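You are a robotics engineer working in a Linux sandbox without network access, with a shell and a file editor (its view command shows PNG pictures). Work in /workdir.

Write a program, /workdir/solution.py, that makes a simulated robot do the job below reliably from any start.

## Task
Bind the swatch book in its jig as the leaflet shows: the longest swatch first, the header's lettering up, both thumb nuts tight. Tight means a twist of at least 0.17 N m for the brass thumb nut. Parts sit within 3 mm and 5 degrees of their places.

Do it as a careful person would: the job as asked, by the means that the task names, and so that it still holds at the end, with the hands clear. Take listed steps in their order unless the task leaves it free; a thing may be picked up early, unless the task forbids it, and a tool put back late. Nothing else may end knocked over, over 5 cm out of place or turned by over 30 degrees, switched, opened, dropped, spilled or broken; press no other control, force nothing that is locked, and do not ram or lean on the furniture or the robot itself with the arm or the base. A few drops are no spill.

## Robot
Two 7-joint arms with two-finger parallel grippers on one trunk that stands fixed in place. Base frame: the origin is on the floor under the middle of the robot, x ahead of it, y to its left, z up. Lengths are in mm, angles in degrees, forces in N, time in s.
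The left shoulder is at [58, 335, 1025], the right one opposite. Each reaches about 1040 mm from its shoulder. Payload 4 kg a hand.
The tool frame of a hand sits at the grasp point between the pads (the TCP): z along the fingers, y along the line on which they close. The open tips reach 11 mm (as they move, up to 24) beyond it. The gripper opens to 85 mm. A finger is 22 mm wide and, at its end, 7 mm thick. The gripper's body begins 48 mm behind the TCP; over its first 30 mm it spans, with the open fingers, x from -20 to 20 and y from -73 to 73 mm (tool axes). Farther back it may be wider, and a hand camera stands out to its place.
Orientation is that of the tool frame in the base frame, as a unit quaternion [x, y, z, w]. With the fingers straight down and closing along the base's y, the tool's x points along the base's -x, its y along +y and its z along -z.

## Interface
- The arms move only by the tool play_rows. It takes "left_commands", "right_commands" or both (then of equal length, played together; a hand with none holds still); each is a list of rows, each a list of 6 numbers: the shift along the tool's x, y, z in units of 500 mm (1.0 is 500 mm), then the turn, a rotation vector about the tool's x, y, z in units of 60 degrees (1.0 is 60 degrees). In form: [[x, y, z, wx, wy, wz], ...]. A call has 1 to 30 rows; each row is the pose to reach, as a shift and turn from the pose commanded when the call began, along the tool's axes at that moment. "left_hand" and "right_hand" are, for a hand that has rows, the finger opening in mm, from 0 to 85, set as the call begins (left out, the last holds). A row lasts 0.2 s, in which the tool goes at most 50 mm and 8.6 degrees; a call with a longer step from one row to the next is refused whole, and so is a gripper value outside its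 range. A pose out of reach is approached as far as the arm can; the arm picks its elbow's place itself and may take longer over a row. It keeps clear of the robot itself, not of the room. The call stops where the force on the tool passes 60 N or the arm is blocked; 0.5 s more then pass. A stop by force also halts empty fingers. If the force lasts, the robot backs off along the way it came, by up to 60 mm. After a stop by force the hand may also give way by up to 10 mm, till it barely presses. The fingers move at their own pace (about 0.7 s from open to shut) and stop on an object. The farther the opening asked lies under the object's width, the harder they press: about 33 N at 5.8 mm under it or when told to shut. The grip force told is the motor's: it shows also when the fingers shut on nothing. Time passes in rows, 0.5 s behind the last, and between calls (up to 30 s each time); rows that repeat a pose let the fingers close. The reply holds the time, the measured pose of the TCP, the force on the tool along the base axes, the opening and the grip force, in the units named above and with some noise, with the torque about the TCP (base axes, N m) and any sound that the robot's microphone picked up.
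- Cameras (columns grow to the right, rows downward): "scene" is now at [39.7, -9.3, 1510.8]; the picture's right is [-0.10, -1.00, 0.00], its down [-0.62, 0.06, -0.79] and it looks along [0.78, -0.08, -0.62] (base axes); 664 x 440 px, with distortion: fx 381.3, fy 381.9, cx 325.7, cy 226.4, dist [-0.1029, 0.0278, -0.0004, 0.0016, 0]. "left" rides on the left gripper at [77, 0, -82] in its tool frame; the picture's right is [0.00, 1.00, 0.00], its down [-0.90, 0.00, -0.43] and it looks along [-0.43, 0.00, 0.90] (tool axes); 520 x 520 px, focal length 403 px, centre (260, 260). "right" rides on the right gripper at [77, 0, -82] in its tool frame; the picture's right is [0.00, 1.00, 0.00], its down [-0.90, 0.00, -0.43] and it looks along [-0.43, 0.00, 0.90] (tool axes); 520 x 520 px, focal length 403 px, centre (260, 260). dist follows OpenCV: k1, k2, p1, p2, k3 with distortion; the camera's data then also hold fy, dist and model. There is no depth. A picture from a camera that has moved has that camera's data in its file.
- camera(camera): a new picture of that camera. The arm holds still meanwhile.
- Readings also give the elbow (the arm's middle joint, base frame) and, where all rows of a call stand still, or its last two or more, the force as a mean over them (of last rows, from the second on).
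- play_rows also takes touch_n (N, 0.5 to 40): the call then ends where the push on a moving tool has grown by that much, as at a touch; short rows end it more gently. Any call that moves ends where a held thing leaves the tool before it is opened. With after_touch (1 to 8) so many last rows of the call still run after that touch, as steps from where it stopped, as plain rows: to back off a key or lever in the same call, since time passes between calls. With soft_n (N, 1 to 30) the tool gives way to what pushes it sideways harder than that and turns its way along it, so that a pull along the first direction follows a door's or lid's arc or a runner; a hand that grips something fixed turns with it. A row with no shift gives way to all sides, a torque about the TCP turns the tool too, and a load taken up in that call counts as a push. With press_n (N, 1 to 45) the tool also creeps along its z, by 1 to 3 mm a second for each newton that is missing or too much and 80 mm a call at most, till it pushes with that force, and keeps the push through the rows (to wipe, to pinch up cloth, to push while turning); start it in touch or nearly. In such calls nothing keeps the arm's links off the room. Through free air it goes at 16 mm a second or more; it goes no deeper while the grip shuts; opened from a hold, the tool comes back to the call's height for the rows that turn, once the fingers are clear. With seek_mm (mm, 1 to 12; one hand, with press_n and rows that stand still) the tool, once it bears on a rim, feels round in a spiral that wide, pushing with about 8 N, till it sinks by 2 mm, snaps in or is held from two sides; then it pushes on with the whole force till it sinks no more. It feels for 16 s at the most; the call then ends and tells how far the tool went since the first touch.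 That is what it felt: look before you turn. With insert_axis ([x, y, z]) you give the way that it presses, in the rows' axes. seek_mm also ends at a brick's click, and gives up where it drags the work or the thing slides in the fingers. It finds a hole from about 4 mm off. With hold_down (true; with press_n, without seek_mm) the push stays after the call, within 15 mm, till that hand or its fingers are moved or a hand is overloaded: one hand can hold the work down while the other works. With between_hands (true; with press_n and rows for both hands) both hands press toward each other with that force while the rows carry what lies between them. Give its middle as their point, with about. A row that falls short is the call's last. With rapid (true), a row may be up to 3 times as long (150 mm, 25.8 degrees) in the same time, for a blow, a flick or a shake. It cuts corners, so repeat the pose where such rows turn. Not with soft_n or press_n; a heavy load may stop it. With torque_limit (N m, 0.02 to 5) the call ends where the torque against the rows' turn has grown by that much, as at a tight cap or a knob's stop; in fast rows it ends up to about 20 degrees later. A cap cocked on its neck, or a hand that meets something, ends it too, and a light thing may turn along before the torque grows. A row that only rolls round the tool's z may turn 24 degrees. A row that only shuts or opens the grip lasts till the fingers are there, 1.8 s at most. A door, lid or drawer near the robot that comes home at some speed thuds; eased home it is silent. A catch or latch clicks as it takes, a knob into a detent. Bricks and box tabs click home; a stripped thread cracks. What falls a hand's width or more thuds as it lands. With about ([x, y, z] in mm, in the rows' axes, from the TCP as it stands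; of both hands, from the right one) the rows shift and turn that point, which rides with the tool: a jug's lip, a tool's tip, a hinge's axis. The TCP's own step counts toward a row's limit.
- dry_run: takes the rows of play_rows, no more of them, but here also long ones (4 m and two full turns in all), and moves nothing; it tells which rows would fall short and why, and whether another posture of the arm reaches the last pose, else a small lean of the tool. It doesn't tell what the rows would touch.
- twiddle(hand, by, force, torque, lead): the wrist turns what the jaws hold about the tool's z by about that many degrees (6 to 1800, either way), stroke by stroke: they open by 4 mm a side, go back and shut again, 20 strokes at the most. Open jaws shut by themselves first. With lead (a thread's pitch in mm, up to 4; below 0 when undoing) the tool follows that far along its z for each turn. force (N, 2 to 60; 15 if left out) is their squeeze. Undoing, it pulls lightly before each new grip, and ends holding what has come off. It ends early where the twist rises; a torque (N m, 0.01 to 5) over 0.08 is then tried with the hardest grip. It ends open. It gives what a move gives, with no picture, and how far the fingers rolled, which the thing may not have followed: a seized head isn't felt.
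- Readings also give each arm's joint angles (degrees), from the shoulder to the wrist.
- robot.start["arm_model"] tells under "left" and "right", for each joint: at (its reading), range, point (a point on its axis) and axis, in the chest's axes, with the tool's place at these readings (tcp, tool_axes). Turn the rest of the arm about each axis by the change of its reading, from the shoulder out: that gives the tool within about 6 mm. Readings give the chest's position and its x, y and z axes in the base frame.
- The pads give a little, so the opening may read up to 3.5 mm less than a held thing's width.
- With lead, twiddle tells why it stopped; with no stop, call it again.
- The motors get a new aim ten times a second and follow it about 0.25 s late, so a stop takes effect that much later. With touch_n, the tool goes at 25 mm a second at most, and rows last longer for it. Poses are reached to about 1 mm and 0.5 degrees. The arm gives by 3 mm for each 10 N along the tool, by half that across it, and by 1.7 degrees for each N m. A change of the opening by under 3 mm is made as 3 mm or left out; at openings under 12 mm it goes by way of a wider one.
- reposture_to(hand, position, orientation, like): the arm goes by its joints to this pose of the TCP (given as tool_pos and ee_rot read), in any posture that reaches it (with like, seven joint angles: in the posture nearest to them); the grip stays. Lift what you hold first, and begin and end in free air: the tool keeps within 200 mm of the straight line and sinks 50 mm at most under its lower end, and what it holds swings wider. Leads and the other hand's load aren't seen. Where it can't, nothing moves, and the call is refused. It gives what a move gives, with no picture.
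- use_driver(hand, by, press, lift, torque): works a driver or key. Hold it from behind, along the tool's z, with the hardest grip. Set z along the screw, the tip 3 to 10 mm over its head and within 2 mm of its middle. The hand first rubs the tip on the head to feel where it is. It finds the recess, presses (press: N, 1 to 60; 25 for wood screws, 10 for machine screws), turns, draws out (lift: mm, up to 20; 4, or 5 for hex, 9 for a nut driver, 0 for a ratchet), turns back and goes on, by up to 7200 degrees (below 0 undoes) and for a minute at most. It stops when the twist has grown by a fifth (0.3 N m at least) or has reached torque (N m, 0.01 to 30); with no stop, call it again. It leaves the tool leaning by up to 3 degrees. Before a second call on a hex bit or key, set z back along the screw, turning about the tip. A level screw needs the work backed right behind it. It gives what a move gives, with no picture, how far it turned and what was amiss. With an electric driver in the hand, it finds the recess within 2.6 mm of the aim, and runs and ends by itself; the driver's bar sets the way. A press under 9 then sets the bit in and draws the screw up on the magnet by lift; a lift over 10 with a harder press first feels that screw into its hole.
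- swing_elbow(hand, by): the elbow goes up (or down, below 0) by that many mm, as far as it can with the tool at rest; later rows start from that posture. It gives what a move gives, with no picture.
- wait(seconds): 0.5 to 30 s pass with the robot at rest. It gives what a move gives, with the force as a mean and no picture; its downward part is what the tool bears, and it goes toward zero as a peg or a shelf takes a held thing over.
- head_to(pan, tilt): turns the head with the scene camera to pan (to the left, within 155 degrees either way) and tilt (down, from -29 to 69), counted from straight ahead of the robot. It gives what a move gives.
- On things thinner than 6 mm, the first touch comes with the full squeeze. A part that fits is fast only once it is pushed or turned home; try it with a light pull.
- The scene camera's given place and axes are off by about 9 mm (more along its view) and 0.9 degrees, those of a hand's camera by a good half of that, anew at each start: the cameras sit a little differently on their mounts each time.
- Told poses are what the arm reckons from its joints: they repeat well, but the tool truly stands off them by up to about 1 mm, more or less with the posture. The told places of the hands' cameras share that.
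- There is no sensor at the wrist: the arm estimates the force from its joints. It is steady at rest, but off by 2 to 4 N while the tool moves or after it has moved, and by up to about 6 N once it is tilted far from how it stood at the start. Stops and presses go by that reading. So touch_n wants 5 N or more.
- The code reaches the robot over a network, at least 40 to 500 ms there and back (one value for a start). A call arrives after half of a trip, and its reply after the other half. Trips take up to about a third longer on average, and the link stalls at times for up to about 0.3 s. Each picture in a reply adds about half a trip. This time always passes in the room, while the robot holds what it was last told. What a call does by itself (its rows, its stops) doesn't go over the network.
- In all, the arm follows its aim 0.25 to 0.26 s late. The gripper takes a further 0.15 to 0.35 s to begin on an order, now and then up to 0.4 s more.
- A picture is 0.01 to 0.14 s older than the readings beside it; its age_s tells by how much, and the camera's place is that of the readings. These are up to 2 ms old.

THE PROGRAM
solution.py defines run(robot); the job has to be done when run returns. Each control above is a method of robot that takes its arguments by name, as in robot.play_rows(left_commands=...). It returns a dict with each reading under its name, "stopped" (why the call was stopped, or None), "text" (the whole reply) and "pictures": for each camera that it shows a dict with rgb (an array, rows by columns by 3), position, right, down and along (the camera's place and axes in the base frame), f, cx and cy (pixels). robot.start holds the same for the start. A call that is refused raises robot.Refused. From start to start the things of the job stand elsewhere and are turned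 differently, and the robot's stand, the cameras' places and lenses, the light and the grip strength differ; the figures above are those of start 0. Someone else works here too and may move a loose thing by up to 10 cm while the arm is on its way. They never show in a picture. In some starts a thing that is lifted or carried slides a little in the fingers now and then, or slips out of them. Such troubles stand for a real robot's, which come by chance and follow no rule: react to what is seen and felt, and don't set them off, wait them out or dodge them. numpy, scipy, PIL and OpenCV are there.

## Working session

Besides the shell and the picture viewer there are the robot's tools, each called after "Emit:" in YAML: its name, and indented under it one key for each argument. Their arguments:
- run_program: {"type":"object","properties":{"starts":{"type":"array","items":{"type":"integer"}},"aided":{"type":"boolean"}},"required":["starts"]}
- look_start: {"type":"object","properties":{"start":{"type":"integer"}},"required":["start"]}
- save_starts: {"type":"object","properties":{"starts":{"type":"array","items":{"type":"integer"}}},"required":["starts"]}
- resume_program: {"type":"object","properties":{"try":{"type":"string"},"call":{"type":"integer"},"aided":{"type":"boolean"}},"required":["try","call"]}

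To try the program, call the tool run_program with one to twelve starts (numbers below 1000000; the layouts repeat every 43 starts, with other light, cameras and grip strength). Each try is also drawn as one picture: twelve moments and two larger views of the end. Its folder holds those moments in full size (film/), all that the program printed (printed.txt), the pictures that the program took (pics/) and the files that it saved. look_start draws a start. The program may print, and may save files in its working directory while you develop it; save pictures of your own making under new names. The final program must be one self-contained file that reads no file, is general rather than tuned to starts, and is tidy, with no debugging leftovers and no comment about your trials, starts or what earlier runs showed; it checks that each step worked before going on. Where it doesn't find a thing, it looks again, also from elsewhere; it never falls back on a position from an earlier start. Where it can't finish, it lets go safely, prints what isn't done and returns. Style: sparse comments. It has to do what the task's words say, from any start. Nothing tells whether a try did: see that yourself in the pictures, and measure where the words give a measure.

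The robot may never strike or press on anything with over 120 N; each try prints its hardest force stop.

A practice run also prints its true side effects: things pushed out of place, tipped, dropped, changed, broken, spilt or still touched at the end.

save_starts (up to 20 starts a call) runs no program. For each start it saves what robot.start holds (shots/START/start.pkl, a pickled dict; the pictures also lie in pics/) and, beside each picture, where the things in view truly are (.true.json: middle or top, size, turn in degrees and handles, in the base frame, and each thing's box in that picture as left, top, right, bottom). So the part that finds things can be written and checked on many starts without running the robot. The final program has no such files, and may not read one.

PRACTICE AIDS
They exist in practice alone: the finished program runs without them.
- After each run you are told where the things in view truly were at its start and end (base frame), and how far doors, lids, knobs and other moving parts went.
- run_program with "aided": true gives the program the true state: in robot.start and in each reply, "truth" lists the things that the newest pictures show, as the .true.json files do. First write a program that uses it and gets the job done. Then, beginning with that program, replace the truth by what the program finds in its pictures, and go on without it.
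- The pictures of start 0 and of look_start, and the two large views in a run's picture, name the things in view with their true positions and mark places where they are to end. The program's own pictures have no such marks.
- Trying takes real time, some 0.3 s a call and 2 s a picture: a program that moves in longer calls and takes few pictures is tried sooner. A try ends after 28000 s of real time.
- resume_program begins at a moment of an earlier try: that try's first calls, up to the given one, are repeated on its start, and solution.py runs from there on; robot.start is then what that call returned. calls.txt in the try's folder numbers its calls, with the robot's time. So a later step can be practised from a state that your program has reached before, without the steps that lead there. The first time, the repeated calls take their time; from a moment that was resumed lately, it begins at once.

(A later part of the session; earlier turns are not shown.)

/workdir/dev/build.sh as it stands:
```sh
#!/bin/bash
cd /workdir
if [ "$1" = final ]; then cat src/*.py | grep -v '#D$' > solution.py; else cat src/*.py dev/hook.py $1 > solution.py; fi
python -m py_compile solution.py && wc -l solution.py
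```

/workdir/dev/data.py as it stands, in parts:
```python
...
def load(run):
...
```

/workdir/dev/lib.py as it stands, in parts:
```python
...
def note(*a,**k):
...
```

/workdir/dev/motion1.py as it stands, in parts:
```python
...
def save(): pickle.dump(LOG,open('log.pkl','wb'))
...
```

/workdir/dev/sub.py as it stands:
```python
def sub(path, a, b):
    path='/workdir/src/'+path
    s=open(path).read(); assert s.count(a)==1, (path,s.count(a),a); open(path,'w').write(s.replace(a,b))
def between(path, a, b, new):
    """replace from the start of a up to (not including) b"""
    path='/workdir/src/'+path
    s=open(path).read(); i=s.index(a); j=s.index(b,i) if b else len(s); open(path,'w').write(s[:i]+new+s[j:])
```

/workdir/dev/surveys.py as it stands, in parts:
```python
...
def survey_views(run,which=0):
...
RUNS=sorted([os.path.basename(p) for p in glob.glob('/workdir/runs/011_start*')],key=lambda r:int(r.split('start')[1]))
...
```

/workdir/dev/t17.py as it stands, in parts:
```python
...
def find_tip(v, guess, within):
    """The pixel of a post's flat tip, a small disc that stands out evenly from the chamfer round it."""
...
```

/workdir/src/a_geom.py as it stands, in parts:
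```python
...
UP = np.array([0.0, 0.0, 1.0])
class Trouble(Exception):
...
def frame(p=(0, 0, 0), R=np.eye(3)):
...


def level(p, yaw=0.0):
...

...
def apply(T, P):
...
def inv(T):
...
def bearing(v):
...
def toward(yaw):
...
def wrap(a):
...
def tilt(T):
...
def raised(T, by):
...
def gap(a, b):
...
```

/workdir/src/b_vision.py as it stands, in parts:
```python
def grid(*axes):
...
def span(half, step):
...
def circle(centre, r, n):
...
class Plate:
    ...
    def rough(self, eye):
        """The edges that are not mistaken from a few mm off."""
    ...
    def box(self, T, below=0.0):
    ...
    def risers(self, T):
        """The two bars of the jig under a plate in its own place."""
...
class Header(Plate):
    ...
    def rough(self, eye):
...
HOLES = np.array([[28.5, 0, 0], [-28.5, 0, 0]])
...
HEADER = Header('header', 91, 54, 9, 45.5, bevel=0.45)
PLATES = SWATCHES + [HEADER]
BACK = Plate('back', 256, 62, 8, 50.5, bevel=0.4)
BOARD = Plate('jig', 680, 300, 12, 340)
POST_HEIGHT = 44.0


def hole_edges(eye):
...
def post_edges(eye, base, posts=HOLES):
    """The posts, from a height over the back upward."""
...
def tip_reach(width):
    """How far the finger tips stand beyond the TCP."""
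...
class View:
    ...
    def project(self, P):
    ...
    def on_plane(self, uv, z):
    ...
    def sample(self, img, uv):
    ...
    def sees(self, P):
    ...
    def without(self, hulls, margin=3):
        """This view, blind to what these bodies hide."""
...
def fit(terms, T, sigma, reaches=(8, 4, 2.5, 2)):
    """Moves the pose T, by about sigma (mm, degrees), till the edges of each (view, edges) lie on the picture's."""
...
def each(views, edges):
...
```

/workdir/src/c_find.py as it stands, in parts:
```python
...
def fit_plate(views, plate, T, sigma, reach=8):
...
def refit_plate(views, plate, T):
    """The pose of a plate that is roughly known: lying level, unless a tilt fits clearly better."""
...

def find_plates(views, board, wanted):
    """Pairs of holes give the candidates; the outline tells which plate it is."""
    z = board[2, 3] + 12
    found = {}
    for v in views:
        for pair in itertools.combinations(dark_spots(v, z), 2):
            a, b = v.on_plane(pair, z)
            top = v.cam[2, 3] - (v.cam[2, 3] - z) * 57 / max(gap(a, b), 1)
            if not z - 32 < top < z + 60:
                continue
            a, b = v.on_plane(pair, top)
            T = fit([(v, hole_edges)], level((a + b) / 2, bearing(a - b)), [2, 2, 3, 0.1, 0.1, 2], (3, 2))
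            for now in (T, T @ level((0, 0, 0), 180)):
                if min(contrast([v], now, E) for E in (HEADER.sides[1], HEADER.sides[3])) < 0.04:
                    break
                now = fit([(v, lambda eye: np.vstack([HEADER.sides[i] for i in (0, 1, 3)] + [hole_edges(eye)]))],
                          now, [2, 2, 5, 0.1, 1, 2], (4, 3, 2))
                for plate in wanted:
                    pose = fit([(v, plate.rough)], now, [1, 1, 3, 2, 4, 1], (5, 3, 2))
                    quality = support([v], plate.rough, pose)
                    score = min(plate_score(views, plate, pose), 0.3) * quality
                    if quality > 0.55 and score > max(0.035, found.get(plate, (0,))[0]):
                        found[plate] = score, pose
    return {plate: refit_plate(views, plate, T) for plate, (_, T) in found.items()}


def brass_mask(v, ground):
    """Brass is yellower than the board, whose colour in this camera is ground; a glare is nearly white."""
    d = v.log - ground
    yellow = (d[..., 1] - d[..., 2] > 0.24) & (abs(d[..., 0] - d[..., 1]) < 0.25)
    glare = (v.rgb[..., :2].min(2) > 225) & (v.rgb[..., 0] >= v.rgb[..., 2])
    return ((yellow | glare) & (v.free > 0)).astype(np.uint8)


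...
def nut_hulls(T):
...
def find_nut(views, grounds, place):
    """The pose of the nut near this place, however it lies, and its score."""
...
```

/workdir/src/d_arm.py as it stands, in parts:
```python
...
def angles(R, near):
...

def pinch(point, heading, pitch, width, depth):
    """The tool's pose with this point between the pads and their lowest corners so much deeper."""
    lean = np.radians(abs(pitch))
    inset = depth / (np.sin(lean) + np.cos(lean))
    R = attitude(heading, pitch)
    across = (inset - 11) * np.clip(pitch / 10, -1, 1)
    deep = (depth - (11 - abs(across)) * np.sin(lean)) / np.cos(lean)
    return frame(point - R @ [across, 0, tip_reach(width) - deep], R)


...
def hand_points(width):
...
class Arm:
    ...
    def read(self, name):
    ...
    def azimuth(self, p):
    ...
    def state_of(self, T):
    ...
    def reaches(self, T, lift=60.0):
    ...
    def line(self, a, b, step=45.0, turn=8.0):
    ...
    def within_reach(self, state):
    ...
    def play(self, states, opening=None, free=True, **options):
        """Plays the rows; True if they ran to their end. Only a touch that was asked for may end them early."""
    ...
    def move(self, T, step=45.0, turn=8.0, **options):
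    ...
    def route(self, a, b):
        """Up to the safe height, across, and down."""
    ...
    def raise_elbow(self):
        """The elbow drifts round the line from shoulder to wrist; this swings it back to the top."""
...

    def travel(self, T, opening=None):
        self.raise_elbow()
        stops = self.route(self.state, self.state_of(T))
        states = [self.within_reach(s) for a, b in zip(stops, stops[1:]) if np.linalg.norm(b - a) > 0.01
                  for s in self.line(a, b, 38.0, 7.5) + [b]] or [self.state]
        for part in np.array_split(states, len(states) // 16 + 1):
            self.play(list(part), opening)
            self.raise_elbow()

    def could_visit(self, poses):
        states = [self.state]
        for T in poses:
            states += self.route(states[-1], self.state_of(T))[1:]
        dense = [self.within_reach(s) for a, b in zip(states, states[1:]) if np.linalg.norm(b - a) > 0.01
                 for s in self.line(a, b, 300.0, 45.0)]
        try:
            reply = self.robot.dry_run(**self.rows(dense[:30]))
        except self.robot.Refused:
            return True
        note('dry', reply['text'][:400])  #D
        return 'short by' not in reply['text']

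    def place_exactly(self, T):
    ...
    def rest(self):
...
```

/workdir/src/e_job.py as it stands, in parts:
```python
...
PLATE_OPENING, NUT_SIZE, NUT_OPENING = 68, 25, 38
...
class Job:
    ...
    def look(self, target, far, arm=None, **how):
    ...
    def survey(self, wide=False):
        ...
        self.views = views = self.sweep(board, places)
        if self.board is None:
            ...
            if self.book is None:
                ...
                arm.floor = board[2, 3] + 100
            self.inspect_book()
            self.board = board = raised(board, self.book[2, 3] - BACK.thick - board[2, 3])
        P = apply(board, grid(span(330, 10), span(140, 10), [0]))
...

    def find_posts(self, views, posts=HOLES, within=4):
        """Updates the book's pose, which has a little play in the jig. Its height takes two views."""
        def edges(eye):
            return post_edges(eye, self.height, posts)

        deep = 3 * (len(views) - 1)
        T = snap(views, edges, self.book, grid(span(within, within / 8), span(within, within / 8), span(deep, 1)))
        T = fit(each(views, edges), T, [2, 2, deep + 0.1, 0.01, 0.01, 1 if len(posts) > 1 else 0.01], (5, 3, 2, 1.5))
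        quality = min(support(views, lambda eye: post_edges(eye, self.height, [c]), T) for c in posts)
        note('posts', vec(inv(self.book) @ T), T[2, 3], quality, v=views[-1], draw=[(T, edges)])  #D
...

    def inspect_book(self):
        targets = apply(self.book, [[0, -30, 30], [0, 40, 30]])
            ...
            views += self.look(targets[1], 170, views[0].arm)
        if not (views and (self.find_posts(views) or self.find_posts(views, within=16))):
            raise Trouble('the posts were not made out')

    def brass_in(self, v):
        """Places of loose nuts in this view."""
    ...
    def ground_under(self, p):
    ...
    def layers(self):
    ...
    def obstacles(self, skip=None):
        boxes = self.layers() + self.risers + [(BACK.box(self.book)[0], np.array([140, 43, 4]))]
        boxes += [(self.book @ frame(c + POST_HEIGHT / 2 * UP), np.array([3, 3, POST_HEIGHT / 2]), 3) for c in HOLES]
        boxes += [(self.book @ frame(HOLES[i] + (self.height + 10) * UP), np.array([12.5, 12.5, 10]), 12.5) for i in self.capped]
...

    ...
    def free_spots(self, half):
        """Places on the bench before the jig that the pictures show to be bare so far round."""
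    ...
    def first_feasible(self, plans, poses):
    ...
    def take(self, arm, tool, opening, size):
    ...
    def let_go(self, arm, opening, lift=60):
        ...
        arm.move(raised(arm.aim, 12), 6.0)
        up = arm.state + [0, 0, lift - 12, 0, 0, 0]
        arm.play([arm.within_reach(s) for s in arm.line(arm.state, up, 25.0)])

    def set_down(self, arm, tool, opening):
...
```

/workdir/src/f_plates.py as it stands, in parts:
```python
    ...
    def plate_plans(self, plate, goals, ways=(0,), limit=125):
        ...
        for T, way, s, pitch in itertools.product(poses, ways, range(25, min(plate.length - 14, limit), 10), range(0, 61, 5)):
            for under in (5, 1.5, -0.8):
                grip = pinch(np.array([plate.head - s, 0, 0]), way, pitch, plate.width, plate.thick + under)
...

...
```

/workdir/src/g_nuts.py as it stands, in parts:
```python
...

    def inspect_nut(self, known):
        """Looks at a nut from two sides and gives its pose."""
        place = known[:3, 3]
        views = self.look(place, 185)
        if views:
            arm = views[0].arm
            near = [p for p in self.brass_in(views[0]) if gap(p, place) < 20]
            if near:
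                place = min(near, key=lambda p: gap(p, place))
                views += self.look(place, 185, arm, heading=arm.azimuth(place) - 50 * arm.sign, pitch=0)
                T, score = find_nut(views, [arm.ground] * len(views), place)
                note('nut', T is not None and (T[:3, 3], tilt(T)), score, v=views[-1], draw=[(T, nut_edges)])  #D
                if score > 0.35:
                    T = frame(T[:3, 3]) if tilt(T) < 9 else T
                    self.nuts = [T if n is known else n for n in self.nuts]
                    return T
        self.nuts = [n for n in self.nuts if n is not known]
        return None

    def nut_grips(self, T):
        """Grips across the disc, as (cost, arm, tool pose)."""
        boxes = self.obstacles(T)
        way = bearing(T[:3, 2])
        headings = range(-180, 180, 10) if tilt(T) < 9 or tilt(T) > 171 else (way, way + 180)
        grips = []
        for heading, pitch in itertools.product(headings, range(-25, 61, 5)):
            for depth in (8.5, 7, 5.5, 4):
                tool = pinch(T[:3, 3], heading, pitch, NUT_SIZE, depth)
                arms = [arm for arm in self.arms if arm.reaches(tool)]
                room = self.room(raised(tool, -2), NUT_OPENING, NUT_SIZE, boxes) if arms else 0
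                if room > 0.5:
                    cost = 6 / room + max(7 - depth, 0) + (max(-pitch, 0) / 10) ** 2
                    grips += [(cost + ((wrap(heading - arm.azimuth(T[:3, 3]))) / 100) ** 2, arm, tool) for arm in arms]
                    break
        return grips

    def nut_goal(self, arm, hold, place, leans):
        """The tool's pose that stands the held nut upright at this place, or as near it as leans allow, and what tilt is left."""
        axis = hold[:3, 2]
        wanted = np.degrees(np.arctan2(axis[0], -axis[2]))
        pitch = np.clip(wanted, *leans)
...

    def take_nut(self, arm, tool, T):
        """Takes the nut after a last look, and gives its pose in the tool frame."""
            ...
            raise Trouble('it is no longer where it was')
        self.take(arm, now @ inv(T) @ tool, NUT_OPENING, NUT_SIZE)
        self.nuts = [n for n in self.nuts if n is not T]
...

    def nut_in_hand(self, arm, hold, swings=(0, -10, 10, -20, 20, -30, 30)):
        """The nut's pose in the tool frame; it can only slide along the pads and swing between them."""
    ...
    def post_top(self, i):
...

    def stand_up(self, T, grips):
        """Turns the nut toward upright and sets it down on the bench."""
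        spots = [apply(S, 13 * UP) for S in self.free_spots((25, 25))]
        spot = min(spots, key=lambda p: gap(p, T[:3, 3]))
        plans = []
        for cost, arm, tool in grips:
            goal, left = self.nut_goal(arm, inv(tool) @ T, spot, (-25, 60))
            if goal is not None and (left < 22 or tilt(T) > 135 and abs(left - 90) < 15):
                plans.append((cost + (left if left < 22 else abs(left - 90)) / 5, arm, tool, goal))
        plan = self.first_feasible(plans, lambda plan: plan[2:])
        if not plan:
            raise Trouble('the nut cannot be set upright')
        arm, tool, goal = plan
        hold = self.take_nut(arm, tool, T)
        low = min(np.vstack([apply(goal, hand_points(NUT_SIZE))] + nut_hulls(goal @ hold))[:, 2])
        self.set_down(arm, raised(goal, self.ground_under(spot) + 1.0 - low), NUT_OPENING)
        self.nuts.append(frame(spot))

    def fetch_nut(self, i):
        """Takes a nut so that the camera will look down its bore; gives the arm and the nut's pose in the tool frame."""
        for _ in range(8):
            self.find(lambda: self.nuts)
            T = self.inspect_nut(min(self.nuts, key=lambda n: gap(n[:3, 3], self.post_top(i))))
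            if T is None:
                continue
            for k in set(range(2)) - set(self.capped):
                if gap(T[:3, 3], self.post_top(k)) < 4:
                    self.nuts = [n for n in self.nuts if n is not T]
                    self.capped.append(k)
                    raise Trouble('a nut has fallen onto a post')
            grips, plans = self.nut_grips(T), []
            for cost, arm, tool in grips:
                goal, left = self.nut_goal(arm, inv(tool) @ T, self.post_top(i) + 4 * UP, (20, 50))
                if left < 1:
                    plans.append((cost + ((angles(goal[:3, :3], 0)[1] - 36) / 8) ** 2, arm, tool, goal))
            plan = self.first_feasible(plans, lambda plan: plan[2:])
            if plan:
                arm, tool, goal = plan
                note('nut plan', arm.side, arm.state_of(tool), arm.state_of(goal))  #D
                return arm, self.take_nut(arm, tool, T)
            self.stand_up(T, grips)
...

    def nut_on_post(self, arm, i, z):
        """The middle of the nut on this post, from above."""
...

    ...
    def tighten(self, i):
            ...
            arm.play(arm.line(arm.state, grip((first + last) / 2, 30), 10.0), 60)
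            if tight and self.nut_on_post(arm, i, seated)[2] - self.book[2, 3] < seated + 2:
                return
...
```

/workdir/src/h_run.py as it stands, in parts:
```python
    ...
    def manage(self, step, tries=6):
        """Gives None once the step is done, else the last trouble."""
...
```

View /tmp/m.png

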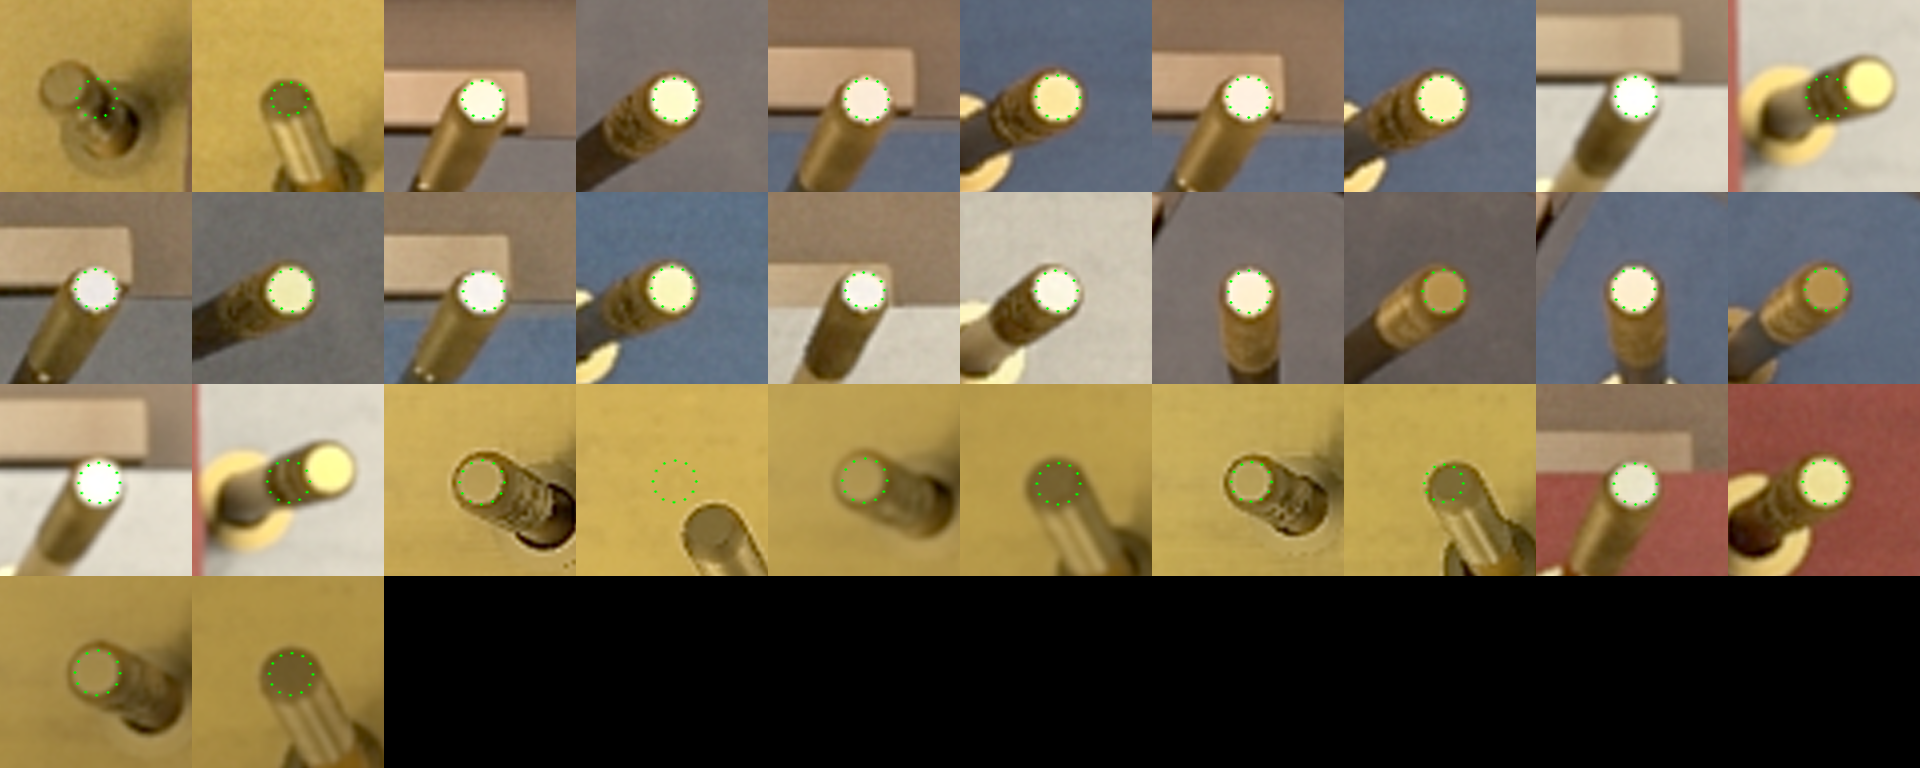

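```bash
cd /workdir/dev && cat > t19.py <<'EOF'
from surveys import *
R=RUNS+[os.path.basename(p) for p in sorted(glob.glob('/workdir/runs/013_start*')) if not p.endswith('t8')]
out=[]
for r in R:
    s=int(r.split('start')[1])
    if r.startswith('013'):
        for side in ('left','right'):
            f=f'/workdir/runs/{r}/eye_{side}.npy'
            if not os.path.exists(f): np.save(f,np.load(f.replace('013','011')))
    scene,V=survey_views(r); B=np.load(f'/workdir/runs/011_start{s}/board.npy')
    T0=B@frame([50,80,17]); T0[2,3]=769; row=[]
    vis=[v for v in V if v.sees(apply(T0,HEADER.rim[:,:3])).mean()>.3]
    best=max(V,key=lambda v:v.sees(apply(T0,HEADER.rim[:,:3])).mean()-np.linalg.norm(v.project(T0[:3,3])-260)/2000)
    sig=[2,2,3,.02,.02,1]
    for views in (V,[v for v in V if v.arm is best.arm],[best]):
        row.append(fit_plate(views,HEADER,T0,sig)[2,3]); row.append(fit(each(views,HEADER.outline),T0,sig,(8,5,3,2))[2,3]); row.append(refit_plate(views,HEADER,T0)[2,3])
    out.append(row); print(r,len(vis),np.array(row)-769)
out=np.array(out)-769; print(out.mean(0),out.std(0))
EOF
python t19.py
```

```text
011_start0 4 [-2.33 -3.29  3.38 -2.77 -2.93 -2.78  0.01 -1.36 -0.13]
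011_start1 4 [ 4.41  5.18  4.42 -4.17 -4.03 -4.07  0.89 -1.48  1.01]
011_start2 3 [-4.17 -4.24 -3.66 -3.53 -4.21 -3.6  -2.48 -2.36 -2.7 ]
011_start3 3 [-1.55 -2.06 -1.56 -1.23 -1.93 -1.27  1.6  -0.26  1.72]
011_start5 4 [-0.4  -0.31 -0.4  -3.16 -3.47 -3.18 -2.28 -1.29 -2.35]
011_start7 4 [ 0.32 -0.33  0.33  0.32 -0.33  0.33 -1.93 -2.46 -2.03]
011_start8 4 [-1.31 -1.61 -4.23 -2.45 -3.05 -2.47 -1.18 -0.94 -1.2 ]
011_start11 4 [-3.4  -3.61 -3.65 -3.45 -3.62 -3.65  1.41 -0.32  1.79]
011_start12 4 [-0.44 -1.92 -0.37 -0.44 -1.92 -0.37  0.29 -0.89  0.26]
011_start16 4 [-0.5  -0.96 -0.45 -0.5  -0.96 -0.45 -2.08 -1.14 -2.12]
011_start18 4 [ 0.08  0.34  0.07 -5.56 -5.7  -5.61  0.03 -0.25 -0.21]
011_start19 4 [ 2.61  2.06  2.64 -2.4  -2.07 -2.66  1.79 -0.67  1.81]
013_start1 4 [-3.71 -4.42 -3.72 -6.28 -7.07 -6.31 -1.83 -3.58 -2.16]
013_start18 4 [ 0.43  1.13  0.44 -4.97 -5.15 -4.97  0.52  0.01  0.63]
013_start19 4 [ 2.27  1.36  2.25 -2.1  -2.4  -4.62 -0.8  -1.78 -0.76]
013_start2 3 [-4.52 -5.06 -4.76 -4.41 -4.82 -4.74 -1.89 -1.44 -1.94]
013_start3 3 [-1.64 -2.3  -1.63 -1.47 -1.86 -1.41  0.77 -0.24  0.94]
[-0.81 -1.18 -0.64 -2.86 -3.27 -3.05 -0.42 -1.2  -0.44] [2.38 2.6  2.69 1.81 1.71 1.87 1.43 0.92 1.54]
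```

```bash
cd /workdir/dev && python - <<'EOF'
from sub import *
sub('c_find.py',"""    return {plate: refit_plate(views, plate, T) for plate, (_, T) in found.items()}
""","""    return {plate: refit_plate([best_view(views, apply(T, plate.rough(UP)[:, :3]))], plate, T) for plate, (_, T) in found.items()}
""")
sub('c_find.py',"def find_plates(",'''def best_view(views, P):
    return max(views, key=lambda v: v.sees(P).mean() - gap(v.project(P.mean(0)), v.c) / 2000)


def find_plates(''')
sub('c_find.py',"plate.rough(UP)[:, :3]","plate.rim[:, :3]")
sub('c_find.py',"def brass_mask(",'''def find_tip(views, guess, within):
    """The top of a post seen from above, a small bright disc with a darker chamfer round it; or None."""
    ring = circle(0 * UP, 1, 24)[:, :3]
    rays = []
    for v in views:
        grey, best = cv2.GaussianBlur(np.log(v.rgb.mean(2) + 8), (0, 0), 0.6), guess
        for half, step in ((within, 0.25), (0.3, 0.05)):
            P = best + grid(span(half, step), span(half, step), [0])
            inner, outer = (v.sample(grey, v.project(P[:, None] + r * ring)) for r in (1.6, 2.4))
            score = ((inner - outer).mean(1) - (inner - outer).std(1)) * v.sees(P)
            best = P[np.argmax(score)]
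        note('tip', best, score.max(), v=v, draw=[(frame(best), lambda eye: circle(0 * UP, 2, 12))])  #D
        if score.max() > 0.1:
            rays.append((v, v.project(best)))
    if not rays:
        return None
    P = min(([v.on_plane(uv, guess[2] + dz) for v, uv in rays] for dz in span(3, 0.1)),
            key=lambda P: gap(P[0], P[-1]) + 0.05 * abs(P[0][2] - guess[2]))
    return np.mean(P, 0) if gap(P[0], P[-1]) < 0.6 else None


def brass_mask(''')
sub('f_plates.py',"for under in (5, 1.5, -0.8):","for under in (5, 3, 1, -0.8):")

between('d_arm.py',"    def travel","    def could_visit",'''    def path(self, stops, step=45.0):
        """Rows through these states, bent so as to stay in reach."""
        bent = [self.within_reach(s) for a, b in zip(stops, stops[1:]) if np.linalg.norm(b - a) > 0.01
                for s in self.line(a, b, 0.85 * step, 7.5) + [b]] or stops[-1:]
        return [s for a, b in zip(stops[:1] + bent, bent) for s in self.line(a, b, step)]

    def travel(self, T, opening=None):
        self.raise_elbow()
        states = self.path(self.route(self.state, self.state_of(T)))
        for part in np.array_split(states, len(states) // 16 + 1):
            self.play(self.line(self.state, part[0]) + list(part[1:]), opening)
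            self.raise_elbow()

''')
sub('e_job.py',"""        up = arm.state + [0, 0, lift - 12, 0, 0, 0]
        arm.play([arm.within_reach(s) for s in arm.line(arm.state, up, 25.0)])""","""        arm.play(arm.path([arm.state, arm.state + [0, 0, lift - 12, 0, 0, 0]], 28.0))""")
sub('e_job.py',"""boxes = self.layers() + self.risers + [(BACK.box(self.book)[0], np.array([140, 43, 4]))]""",
"""boxes = self.layers() + self.risers
        boxes += [(BACK.box(self.book)[0] @ frame([x, y, 0]), np.array([*half, 4])) for x, y, half in STOPS]""")
sub('b_vision.py',"POST_HEIGHT = 44.0\n","""POST_HEIGHT = 44.0
STOPS = [(x, y, (16, 5)) for x in (-100, 100) for y in (-36.5, 36.5)] + [(x, 0, (5, 21)) for x in (-133, 133)]
""")
sub('e_job.py',"""        \"\"\"Updates the book's pose, which has a little play in the jig. Its height takes two views.\"\"\"""","""        \"\"\"Updates the book's pose, which has a little play in the jig; its height only from two views.\"\"\"""")
sub('e_job.py',"def find_posts(self, views, posts=HOLES, within=4):","def find_posts(self, views, within=4):")
sub('e_job.py',"return post_edges(eye, self.height, posts)","return post_edges(eye, self.height)")
sub('e_job.py',"1 if len(posts) > 1 else 0.01]","1]")
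sub('e_job.py',"T) for c in posts)","T) for c in HOLES)")

sub('d_arm.py','''def pinch(point, heading, pitch, width, depth):
    """The tool's pose with this point between the pads and their lowest corners so much deeper."""''','''def pinch(point, heading, pitch, width, depth, back=0.0):
    """The tool's pose with this point between the pads, their lowest corners so much deeper, drawn back so far."""''')
sub('d_arm.py',"return frame(point - R @ [across, 0, tip_reach(width) - deep], R)","return frame(point - back * np.sign(pitch) * toward(heading) - R @ [across, 0, tip_reach(width) - deep], R)")

between('g_nuts.py',"    def inspect_nut","    def nut_goal",'''    def inspect_nut(self, known):
        """Looks at a nut from two sides and gives its pose, or None if there is none."""
        place = known[:3, 3]
        self.nuts = [n for n in self.nuts if n is not known]
        views = self.look(place, 185)
        if not views:
            return None
        arm = views[0].arm
        place = min([p for p in self.brass_in(views[0]) if gap(p, place) < 20] or [place], key=lambda p: gap(p, place))
        views += self.look(place, 185, arm, heading=arm.azimuth(place) - 50 * arm.sign, pitch=0)
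        T, score = find_nut(views, [arm.ground] * len(views), place)
        note('nut', T is not None and (T[:3, 3], tilt(T)), score, v=views[-1], draw=[(T, nut_edges)])  #D
        if score < 0.35 or any(gap(T[:3, 3], self.post_top(i)) < 10 for i in self.capped):
            return None
        self.nuts.append(frame(T[:3, 3]) if tilt(T) < 9 else T)
        return self.nuts[-1]

    def next_nut(self, near):
        """The pose of a loose nut; looks over the bench, and again more widely, if none is known."""
        for round_ in range(3):
            if round_ or self.stale:
                self.survey(wide=round_ == 2)
            for known in sorted(self.nuts, key=lambda n: gap(n[:3, 3], near)):
                T = self.inspect_nut(known)
                if T is not None:
                    return T
        raise Trouble('no nut is to be seen')

    def nut_grips(self, T):
        """Grips across the disc, as (cost, arm, tool pose, opening)."""
        boxes = self.obstacles(T)
        way = bearing(T[:3, 2])
        headings = range(-180, 180, 10) if tilt(T) < 9 or tilt(T) > 171 else (way, way + 180)
        grips = []
        for opening, depths, backs in ((NUT_OPENING, (8.5, 7, 5.5, 4), [0]), (31, (7, 4, 1.5, -1), (0, 3, 6))):
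            for heading, pitch in itertools.product(headings, range(-25, 61, 5)):
                arms = [arm for arm in self.arms if arm.reaches(pinch(T[:3, 3], heading, pitch, NUT_SIZE, 4))]
                for depth, back in itertools.product(depths, backs) if arms else ():
                    tool = pinch(T[:3, 3], heading, pitch, NUT_SIZE, depth, back)
                    room = self.room(raised(tool, -1.5), opening, NUT_SIZE, boxes) if depth - back / 2 >= -1 else 0
                    if room > 0.5:
                        cost = 6 / room + max(7 - depth, 0) + back / 2 + (max(-pitch, 0) / 10) ** 2 + 2 * (opening < NUT_OPENING)
                        grips += [(cost + (wrap(heading - arm.azimuth(T[:3, 3])) / 100) ** 2, arm, tool, opening) for arm in arms]
                        break
            if sum(cost < 3 for cost, *_ in grips) > 60:
                break
        return grips

''')
sub('g_nuts.py',"def take_nut(self, arm, tool, T):","def take_nut(self, T, arm, tool, opening):")
sub('g_nuts.py',"self.take(arm, now @ inv(T) @ tool, NUT_OPENING, NUT_SIZE)","self.take(arm, now @ inv(T) @ tool, opening, NUT_SIZE)")
between('g_nuts.py',"    def stand_up","    def nut_on_post",'''    def stand_up(self, T, grips):
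        """Turns the nut toward upright and sets it down on a bare place of the bench."""
        spots = [apply(S, 13 * UP) for S in self.free_spots((25, 25))]
        for spot in sorted(spots, key=lambda p: gap(p, T[:3, 3]) + abs(p[1]))[:12:3]:
            plans = []
            for cost, arm, tool, opening in grips:
                goal, left = self.nut_goal(arm, inv(tool) @ T, spot, (-25, 60))
                if left < 22 or tilt(T) > 135 and abs(left - 90) < 15:
                    plans.append((cost + min(left, abs(left - 90)) / 5, arm, opening, tool, goal))
            plan = self.first_feasible(plans, lambda plan: plan[3:])
            if plan:
                arm, opening, tool, goal = plan
                note('stand up', arm.side, arm.state_of(tool), arm.state_of(goal), opening)  #D
                hold = self.take_nut(T, arm, tool, opening)
                low = min(np.vstack([apply(goal, hand_points(NUT_SIZE))] + nut_hulls(goal @ hold))[:, 2])
                self.set_down(arm, raised(goal, self.ground_under(spot) + 1.0 - low), NUT_OPENING)
                self.nuts.append(frame(spot))
                return
        raise Trouble('the nut cannot be taken where it lies')

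    def fetch_nut(self, i):
        """Takes a nut so that the camera will look down its bore; gives the arm and the nut's pose in the tool frame."""
        for _ in range(5):
            T = self.next_nut(self.post_top(i))
            for k in range(2):
                if gap(T[:3, 3], self.post_top(k)) < 4 and T[2, 3] < self.post_top(k)[2] + 6:
                    self.capped.append(k)
                    raise Trouble('a nut has fallen onto a post')
            grips, plans = self.nut_grips(T), []
            for cost, arm, tool, opening in grips:
                goal, left = self.nut_goal(arm, inv(tool) @ T, self.post_top(i) + 4 * UP, (20, 50))
                if left < 1 and cost < 9:
                    plans.append((cost + ((angles(goal[:3, :3], 0)[1] - 35) / 8) ** 2, arm, opening, tool, goal))
            plan = self.first_feasible(plans, lambda plan: plan[3:])
            if plan:
                arm, opening, tool, goal = plan
                note('nut plan', arm.side, arm.state_of(tool), arm.state_of(goal), opening)  #D
                return arm, self.take_nut(T, arm, tool, opening)
            self.stand_up(T, grips)
        raise Trouble('no nut could be taken')

    def feel_onto_post(self, arm, tool):
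        """From this pose, with the nut's bore about on the post's tip: True once the nut has slid on."""
        def lower(T):
            arm.move(T, 1.0, free=False)
            arm.rest()
            return arm.tool[2, 3]

        # Set down off centre first, where it cannot enter, the nut tells at what height it bears on the tip.
        aside = frame(2.7 * tool[:3, 1]) @ tool
        arm.place_exactly(raised(aside, 3.5))
        bearing_z = lower(raised(aside, -3))
        while bearing_z - arm.state[2] < 1.5:
            if arm.state[2] < tool[2, 3] - 8:
                return False
            bearing_z = lower(raised(arm.aim, -2))
        tool = raised(tool, bearing_z - tool[2, 3])
        arm.move(frame(2.7 * tool[:3, 1]) @ raised(tool, 2.5), 2.0)
        arm.place_exactly(raised(tool, 2))
        note('nut over', arm.tool[:3, 3] - tool[:3, 3], arm.state[3:])  #D
        for radius in (0, 0.9, 1.4, 1.9, 2.4):
            if radius:
                arm.play([arm.state_of(frame(radius * toward(a)) @ raised(tool, -2.5)) for a in range(0, 361, 30)], free=False)
            sunk = bearing_z - lower(raised(tool, -2.5))
            note('feel', radius, sunk)  #D
            if sunk > 1.3:
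                break
        sunk = bearing_z - lower(raised(tool, -5))
        note('nut down', sunk, arm.read('contact_force'))  #D
        return sunk > 2

    def start_nut(self, i):
        """Sets a nut on this post."""
        def tool_for(z, shift=(0, 0, 0)):
            tool, left = self.nut_goal(arm, hold, self.post_top(i) + (z + 9) * UP, (5, 58))
            if left > 3:
                raise Trouble('the nut has turned in the fingers')
            return frame(shift) @ tool

        arm, hold = self.fetch_nut(i)
        for attempt in range(5):
            views = []
            for side in (-40, 40):
                back = -toward(angles(tool_for(0)[:3, :3], 0)[0] + side / (1 + attempt % 2)) * 38
                arm.move(tool_for(12, back), 15.0, 4.0) if attempt or views else arm.travel(tool_for(12, back))
                hold, v = self.nut_in_hand(arm, hold)
                views.append(v.without(nut_hulls(arm.tool @ hold), 4))
            tip = find_tip(views, self.post_top(i), 5 + 2 * attempt)
            if tip is None:
                continue
            note('post', tip - self.post_top(i), tip)  #D
            self.book = frame(tip - self.post_top(i)) @ self.book
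            arm.move(tool_for(7), 15.0, 4.0)
            slid = inv(hold) @ self.nut_in_hand(arm, hold, [0])[0]
            if gap(slid[:3, 3], (0, 0)) > 0.6:
                continue
            if self.feel_onto_post(arm, tool_for(0)):
                self.let_go(arm, NUT_OPENING, 30)
                self.capped.append(i)
                return
            arm.move(tool_for(12), 4.0)
        raise Trouble('the nut did not go onto the post')

''')
sub('g_nuts.py',"< seated + 2:","< seated + 3:")
sub('h_run.py',"tries=6","tries=9")
EOF
cd /workdir && dev/build.sh; grep -n "seated: header" runs/013_start{1,2,3,18,19}/out.txt | cut -c1-60
```

```text
1522 solution.py
runs/013_start1/out.txt:79:255 t363 seated: header [-0.24 -0
runs/013_start2/out.txt:68:189 t248 seated: header [ 0.24  0
runs/013_start3/out.txt:70:207 t300 seated: header [-0.22 -0
runs/013_start18/out.txt:72:210 t312 seated: header [ 0.62 -
runs/013_start19/out.txt:66:198 t305 seated: header [ 0.05 -
```

```bash
cd /workdir/dev && python - <<'EOF'
from sub import *
sub('e_job.py',"def find_posts(self, views, within=4):","def find_posts(self, views, within=4, deep=0):")
sub('e_job.py',"        deep = 3 * (len(views) - 1)\n","")
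sub('e_job.py',"has a little play in the jig; its height only from two views.","has a little play in the jig.")
sub('e_job.py',"[2, 2, deep + 0.1, 0.01, 0.01, 1]","[2, 2, deep + 0.01, 0.01, 0.01, 1]")
sub('e_job.py',"def inspect_book(self):","def inspect_book(self, deep=0):")
sub('e_job.py',"if not (views and (self.find_posts(views) or self.find_posts(views, within=16))):","if not (views and any(self.find_posts(views, within, deep) for within in (4, 16))):")
sub('e_job.py',"            self.inspect_book()\n","            self.inspect_book(deep=3)\n")
EOF
cat > x_nuts.py <<'EOF'
def _run(robot):
    """from a moment when the header is on"""
    st=dict(robot.start); st['pictures']={s:robot.camera(camera=s)['pictures'][s] for s in ('left','right')}; robot.start=st
    job=Job(robot); job.stack=list(PLATES)
    global find_back
    find_back=lambda views,board: board@frame([77.5,-30,759.5-board[2,3]])
    job.inspect_book=lambda deep=0: None
    job.survey()
    job.risers=[b for p,(a,c,y) in zip(PLATES,((275,-67,-90),(-185,-49.5,-90),(185,-32,-90),(-275,-14.5,-90),(50,80,0))) for b in p.risers(job.board@level([a,c,8+p.thick],y))]
    for i in range(2):
        t=job.manage(functools.partial(job.start_nut if QUICK else job.tighten,i) if not QUICK else (lambda: i in job.capped or job.start_nut(i)) and (lambda: None if i in job.capped else job.start_nut(i)))
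        print(i,t)
    job.manage(lambda: [arm.travel(arm.park) for arm in job.arms] and None, 2)
QUICK=True
EOF
cd /workdir && dev/build.sh dev/x_nuts.py
```

```text
1535 solution.py
```

Emit:
resume_program:
  try: "013_start2"
  call: 189
  aided: true

```text
start 2: the program ran to its end; ended at 422 s after 127 calls; force stops 0; side effects: none; picture: runs/014_start2/film.png
truly, at the start (base frame, mm): blue linen swatch middle [650.0, 145.0, 763.0], turned -180.0 degrees; cream linen swatch middle [650.0, -315.0, 763.0], turned -180.0 degrees; red linen swatch middle [650.0, 55.0, 763.0], turned -180.0 degrees; yellow linen swatch middle [650.0, -405.0, 763.0], turned -180.0 degrees; walnut header middle [570.0, -80.0, 764.0], turned -90.0 degrees; brass thumb nut middle [550.0, -153.0, 759.0], turned 86.0 degrees; brass thumb nut middle [536.0, 20.0, 759.0], turned -35.0 degrees; binding jig middle [650.0, -130.0, 750.0], turned -90.0 degrees; swatch book back middle [680.0, -130.0, 778.0], turned -90.0 degrees
truly, at the end (base frame, mm): blue linen swatch middle [680.0, -121.0, 763.0], turned -90.0 degrees; cream linen swatch middle [680.0, -104.0, 769.0], turned -90.0 degrees; red linen swatch middle [680.0, -86.0, 775.0], turned -90.0 degrees; yellow linen swatch middle [681.0, -69.0, 781.0], turned -90.0 degrees; walnut header middle [680.0, -54.0, 788.0], turned -90.0 degrees; brass thumb nut middle [680.0, -82.0, 806.0], turned 123.0 degrees; brass thumb nut middle [680.0, -25.0, 806.0], turned -24.0 degrees; seat foam middle [830.0, 550.0, 772.0]; bare seat pad middle [830.0, 550.0, 747.0], turned -94.0 degrees
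0 None
1 None
```

Emit:
resume_program:
  try: "013_start19"
  call: 198
  aided: true

```text
start 19: the program ran to its end; ended at 535 s after 152 calls; force stops 0; side effects: none; picture: runs/015_start19/film.png
truly, at the start (base frame, mm): blue linen swatch middle [650.0, 245.0, 763.0], turned -180.0 degrees; cream linen swatch middle [650.0, -215.0, 763.0], turned -180.0 degrees; red linen swatch middle [650.0, 155.0, 763.0], turned -180.0 degrees; yellow linen swatch middle [650.0, -305.0, 763.0], turned -180.0 degrees; walnut header middle [570.0, 20.0, 764.0], turned -90.0 degrees; brass thumb nut middle [657.0, -365.0, 759.0], turned -39.0 degrees; brass thumb nut middle [607.0, -383.0, 752.0], turned -1.0 degrees; binding jig middle [650.0, -30.0, 750.0], turned -90.0 degrees; swatch book back middle [680.0, -30.0, 778.0], turned -90.0 degrees
truly, at the end (base frame, mm): blue linen swatch middle [681.0, -19.0, 763.0], turned -90.0 degrees; cream linen swatch middle [680.0, -2.0, 769.0], turned -90.0 degrees; red linen swatch middle [681.0, 15.0, 775.0], turned -90.0 degrees; yellow linen swatch middle [680.0, 33.0, 781.0], turned -90.0 degrees; walnut header middle [681.0, 47.0, 788.0], turned -90.0 degrees; brass thumb nut middle [681.0, 76.0, 806.0], turned -17.0 degrees; brass thumb nut middle [681.0, 19.0, 806.0], turned -5.0 degrees; seat foam middle [830.0, 650.0, 772.0]; bare seat pad middle [830.0, 650.0, 747.0], turned -94.0 degrees; blue-striped screwdriver middle [602.0, 976.0, 755.0], turned 25.0 degrees
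0 None
1 None
```

```bash
cd /workdir; cat > dev/nl.sh <<'EOF'
#!/bin/bash
for r in "$@"; do echo "== $r"; grep -v "dry:\|swing\|swung\| hand: [0-9h]\|plan: [0-9h]\|lowered\|[0-9] over:\|[0-9] hover: \|entered\|posts:\|seated\|strokes: [lr]\|back:" /workdir/runs/$r/out.txt | sed 's/np.float64//g; s/survey: .*{/survey {/; s/  */ /g' | cut -c1-${W:-130}; done
EOF
chmod +x dev/nl.sh; dev/nl.sh $(ls runs | tail -2)
```

```text
== 014_start2
36 t291 survey {} [([535.9, 19.7, 761.5]), ([ 556.04, -150.16, 761.5 ]), ([ 656.94, -110.02, 793.5 ])]
40 t299 nut: (([ 660.11, -107.69, 796.34]), (95.3022944624095)) 0.25 [v1]
46 t312 nut: (([536.42, 19.99, 761.05]), (3.7724818715160864)) 0.91 [v2]
47 t312 nut plan: left [531.6 24.04 778.57 -40. 35. 0. ] [674.49 -19.81 825.03 -29.63 35. 0. ] 38
49 t318 nut hover: [-0.65 0.25 -0.21] 0.95 [v3]
57 t329 nut hand: [ 0.11 0.03 -0.07 -0.02 0.51 0. ] 0.91 [v4]
60 t331 nut hand: [-0.14 -0.04 1.63 0. -0.35 0. ] 0.90 [v5]
60 t331 tip: [679.71 -25.32 803.5 ] 0.3346824 [v6]
60 t331 tip: [679.66 -24.92 803.5 ] 0.83643085 [v7]
60 t331 post: [-0.39 -2.13 0.9 ] [679.57 -25.05 804.4 ]
63 t334 nut hand: [ 0.11 -0.02 -2.51 -0. -0. 0. ] 0.88 [v8]
72 t344 nut over: [-0.21 0.07 2.2 ] [-29.67 34.76 -0.06]
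74 t346 feel: 0 1.90
76 t349 nut down: 5.10 [0.7, 0.2, 4.1]
85 t363 nut: (([ 549.4 , -152.87, 761.05]), (3.4997218105840497)) 0.89 [v9]
87 t370 nut plan: left [ 547.25 -146.95 778.58 -70. 35. -0. ] [674.27 -78.57 825.93 -33.61 35. -0. ] 38
90 t377 nut hover: [ 0.21 0.14 -0.23] 0.96 [v10]
98 t389 nut hand: [ 0.62 0.05 -2.51 0. -3.29 0. ] 0.78 [v11]
101 t392 nut hand: [-0.09 0.01 3.07 -0. 3.3 0. ] 0.90 [v12]
101 t392 tip: [679.47 -82.2 804.4 ] 0.22864212 [v13]
101 t392 tip: [679.52 -82.25 804.4 ] 0.74911267 [v14]
101 t392 post: [-0.02 -0.18 0. ] [679.49 -82.23 804.4 ]
104 t394 nut hand: [-0.02 0.03 -2.16 0. 0. 0. ] 0.84 [v15]
117 t407 nut over: [0.05 0.04 1.4 ] [-33.57 35.11 0.02]
119 t410 feel: 0 2.40
121 t412 nut down: 4.80 [1.3, 0.6, 4.5]
== 015_start19
36 t358 survey {} [([ 606.99, -384.8 , 749.5 ]), ([ 658.41, -364.81, 761.5 ])]
40 t366 nut: (([ 657.45, -365.09, 760.61]), (4.053733046599205)) 0.88 [v1]
41 t366 nut plan: right [ 651.51 -366.13 779.64 10. 35. 0. ] [675.83 72.82 826.53 33.18 35. 0. ] 38
43 t374 nut hover: [-0.09 -0.3 -0.37] 0.81 [v2]
52 t388 nut hand: [-0.06 0.01 -0.32 -0.02 0.53 0. ] 0.94 [v3]
55 t391 nut hand: [ 0.05 0.08 -0.04 -0.02 -0.94 -0. ] 0.92 [v4]
55 t391 tip: [681.17 75.12 803.5 ] 0.42020622 [v5]
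55 t391 tip: [681.17 75.37 803.5 ] 0.611095 [v6]
55 t391 post: [ 0.24 -0.89 0.6 ] [681.11 75.23 804.1 ]
58 t394 nut hand: [ 0.02 0.09 -0.14 -0. 0. 0. ] 0.90 [v7]
78 t417 nut over: [ 0.2 -0.02 2.3 ] [33.14 35.49 -0.26]
80 t420 feel: 0 0.60
83 t426 feel: 0.90 2.30
85 t428 nut down: 4.70 [-1.3, 0.6, 0.7]
92 t438 nut: (([ 607.21, -385.57, 754.94]), (88.25193605459856)) 0.62 [v8]
93 t438 stand up: right [ 607.09 -398.64 768. 89.51 60. -0. ] [430.08 -22.47 766.65 39.72 -25. -0. ] 38
95 t444 nut hover: [-0.61 0.01 -0.84] 0.47 [v9]
111 t472 nut: (([421.58, -29.38, 747.91]), (3.7107528852590352)) 0.75 [v10]
112 t472 nut plan: right [416.96 -33.25 766.94 40. 35. 0. ] [675.89 15.28 827.13 29.27 35. 0. ] 38
114 t481 nut hover: [-0.66 -0.46 -0.37] 0.77 [v11]
122 t493 nut hand: [ 0.03 -0.01 0.83 0.02 0.19 -0. ] 0.94 [v12]
125 t496 nut hand: [-0.49 -0.03 2.73 0.01 -0.68 0. ] 0.96 [v13]
125 t496 tip: [680.85 18.98 804.1 ] 0.44060946 [v14]
125 t496 tip: [680.8 18.93 804.1 ] 0.6013636 [v15]
125 t496 post: [-0.33 0.73 0. ] [680.82 18.96 804.1 ]
128 t499 nut hand: [ 0.52 -0.04 -3.09 -0. 0. -0. ] 0.89 [v16]
141 t516 nut over: [-0.06 -0.09 2.7 ] [29.15 35.51 -0.14]
143 t518 feel: 0 1.40
145 t521 nut down: 4.70 [0.5, 0.4, 1.8]
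```

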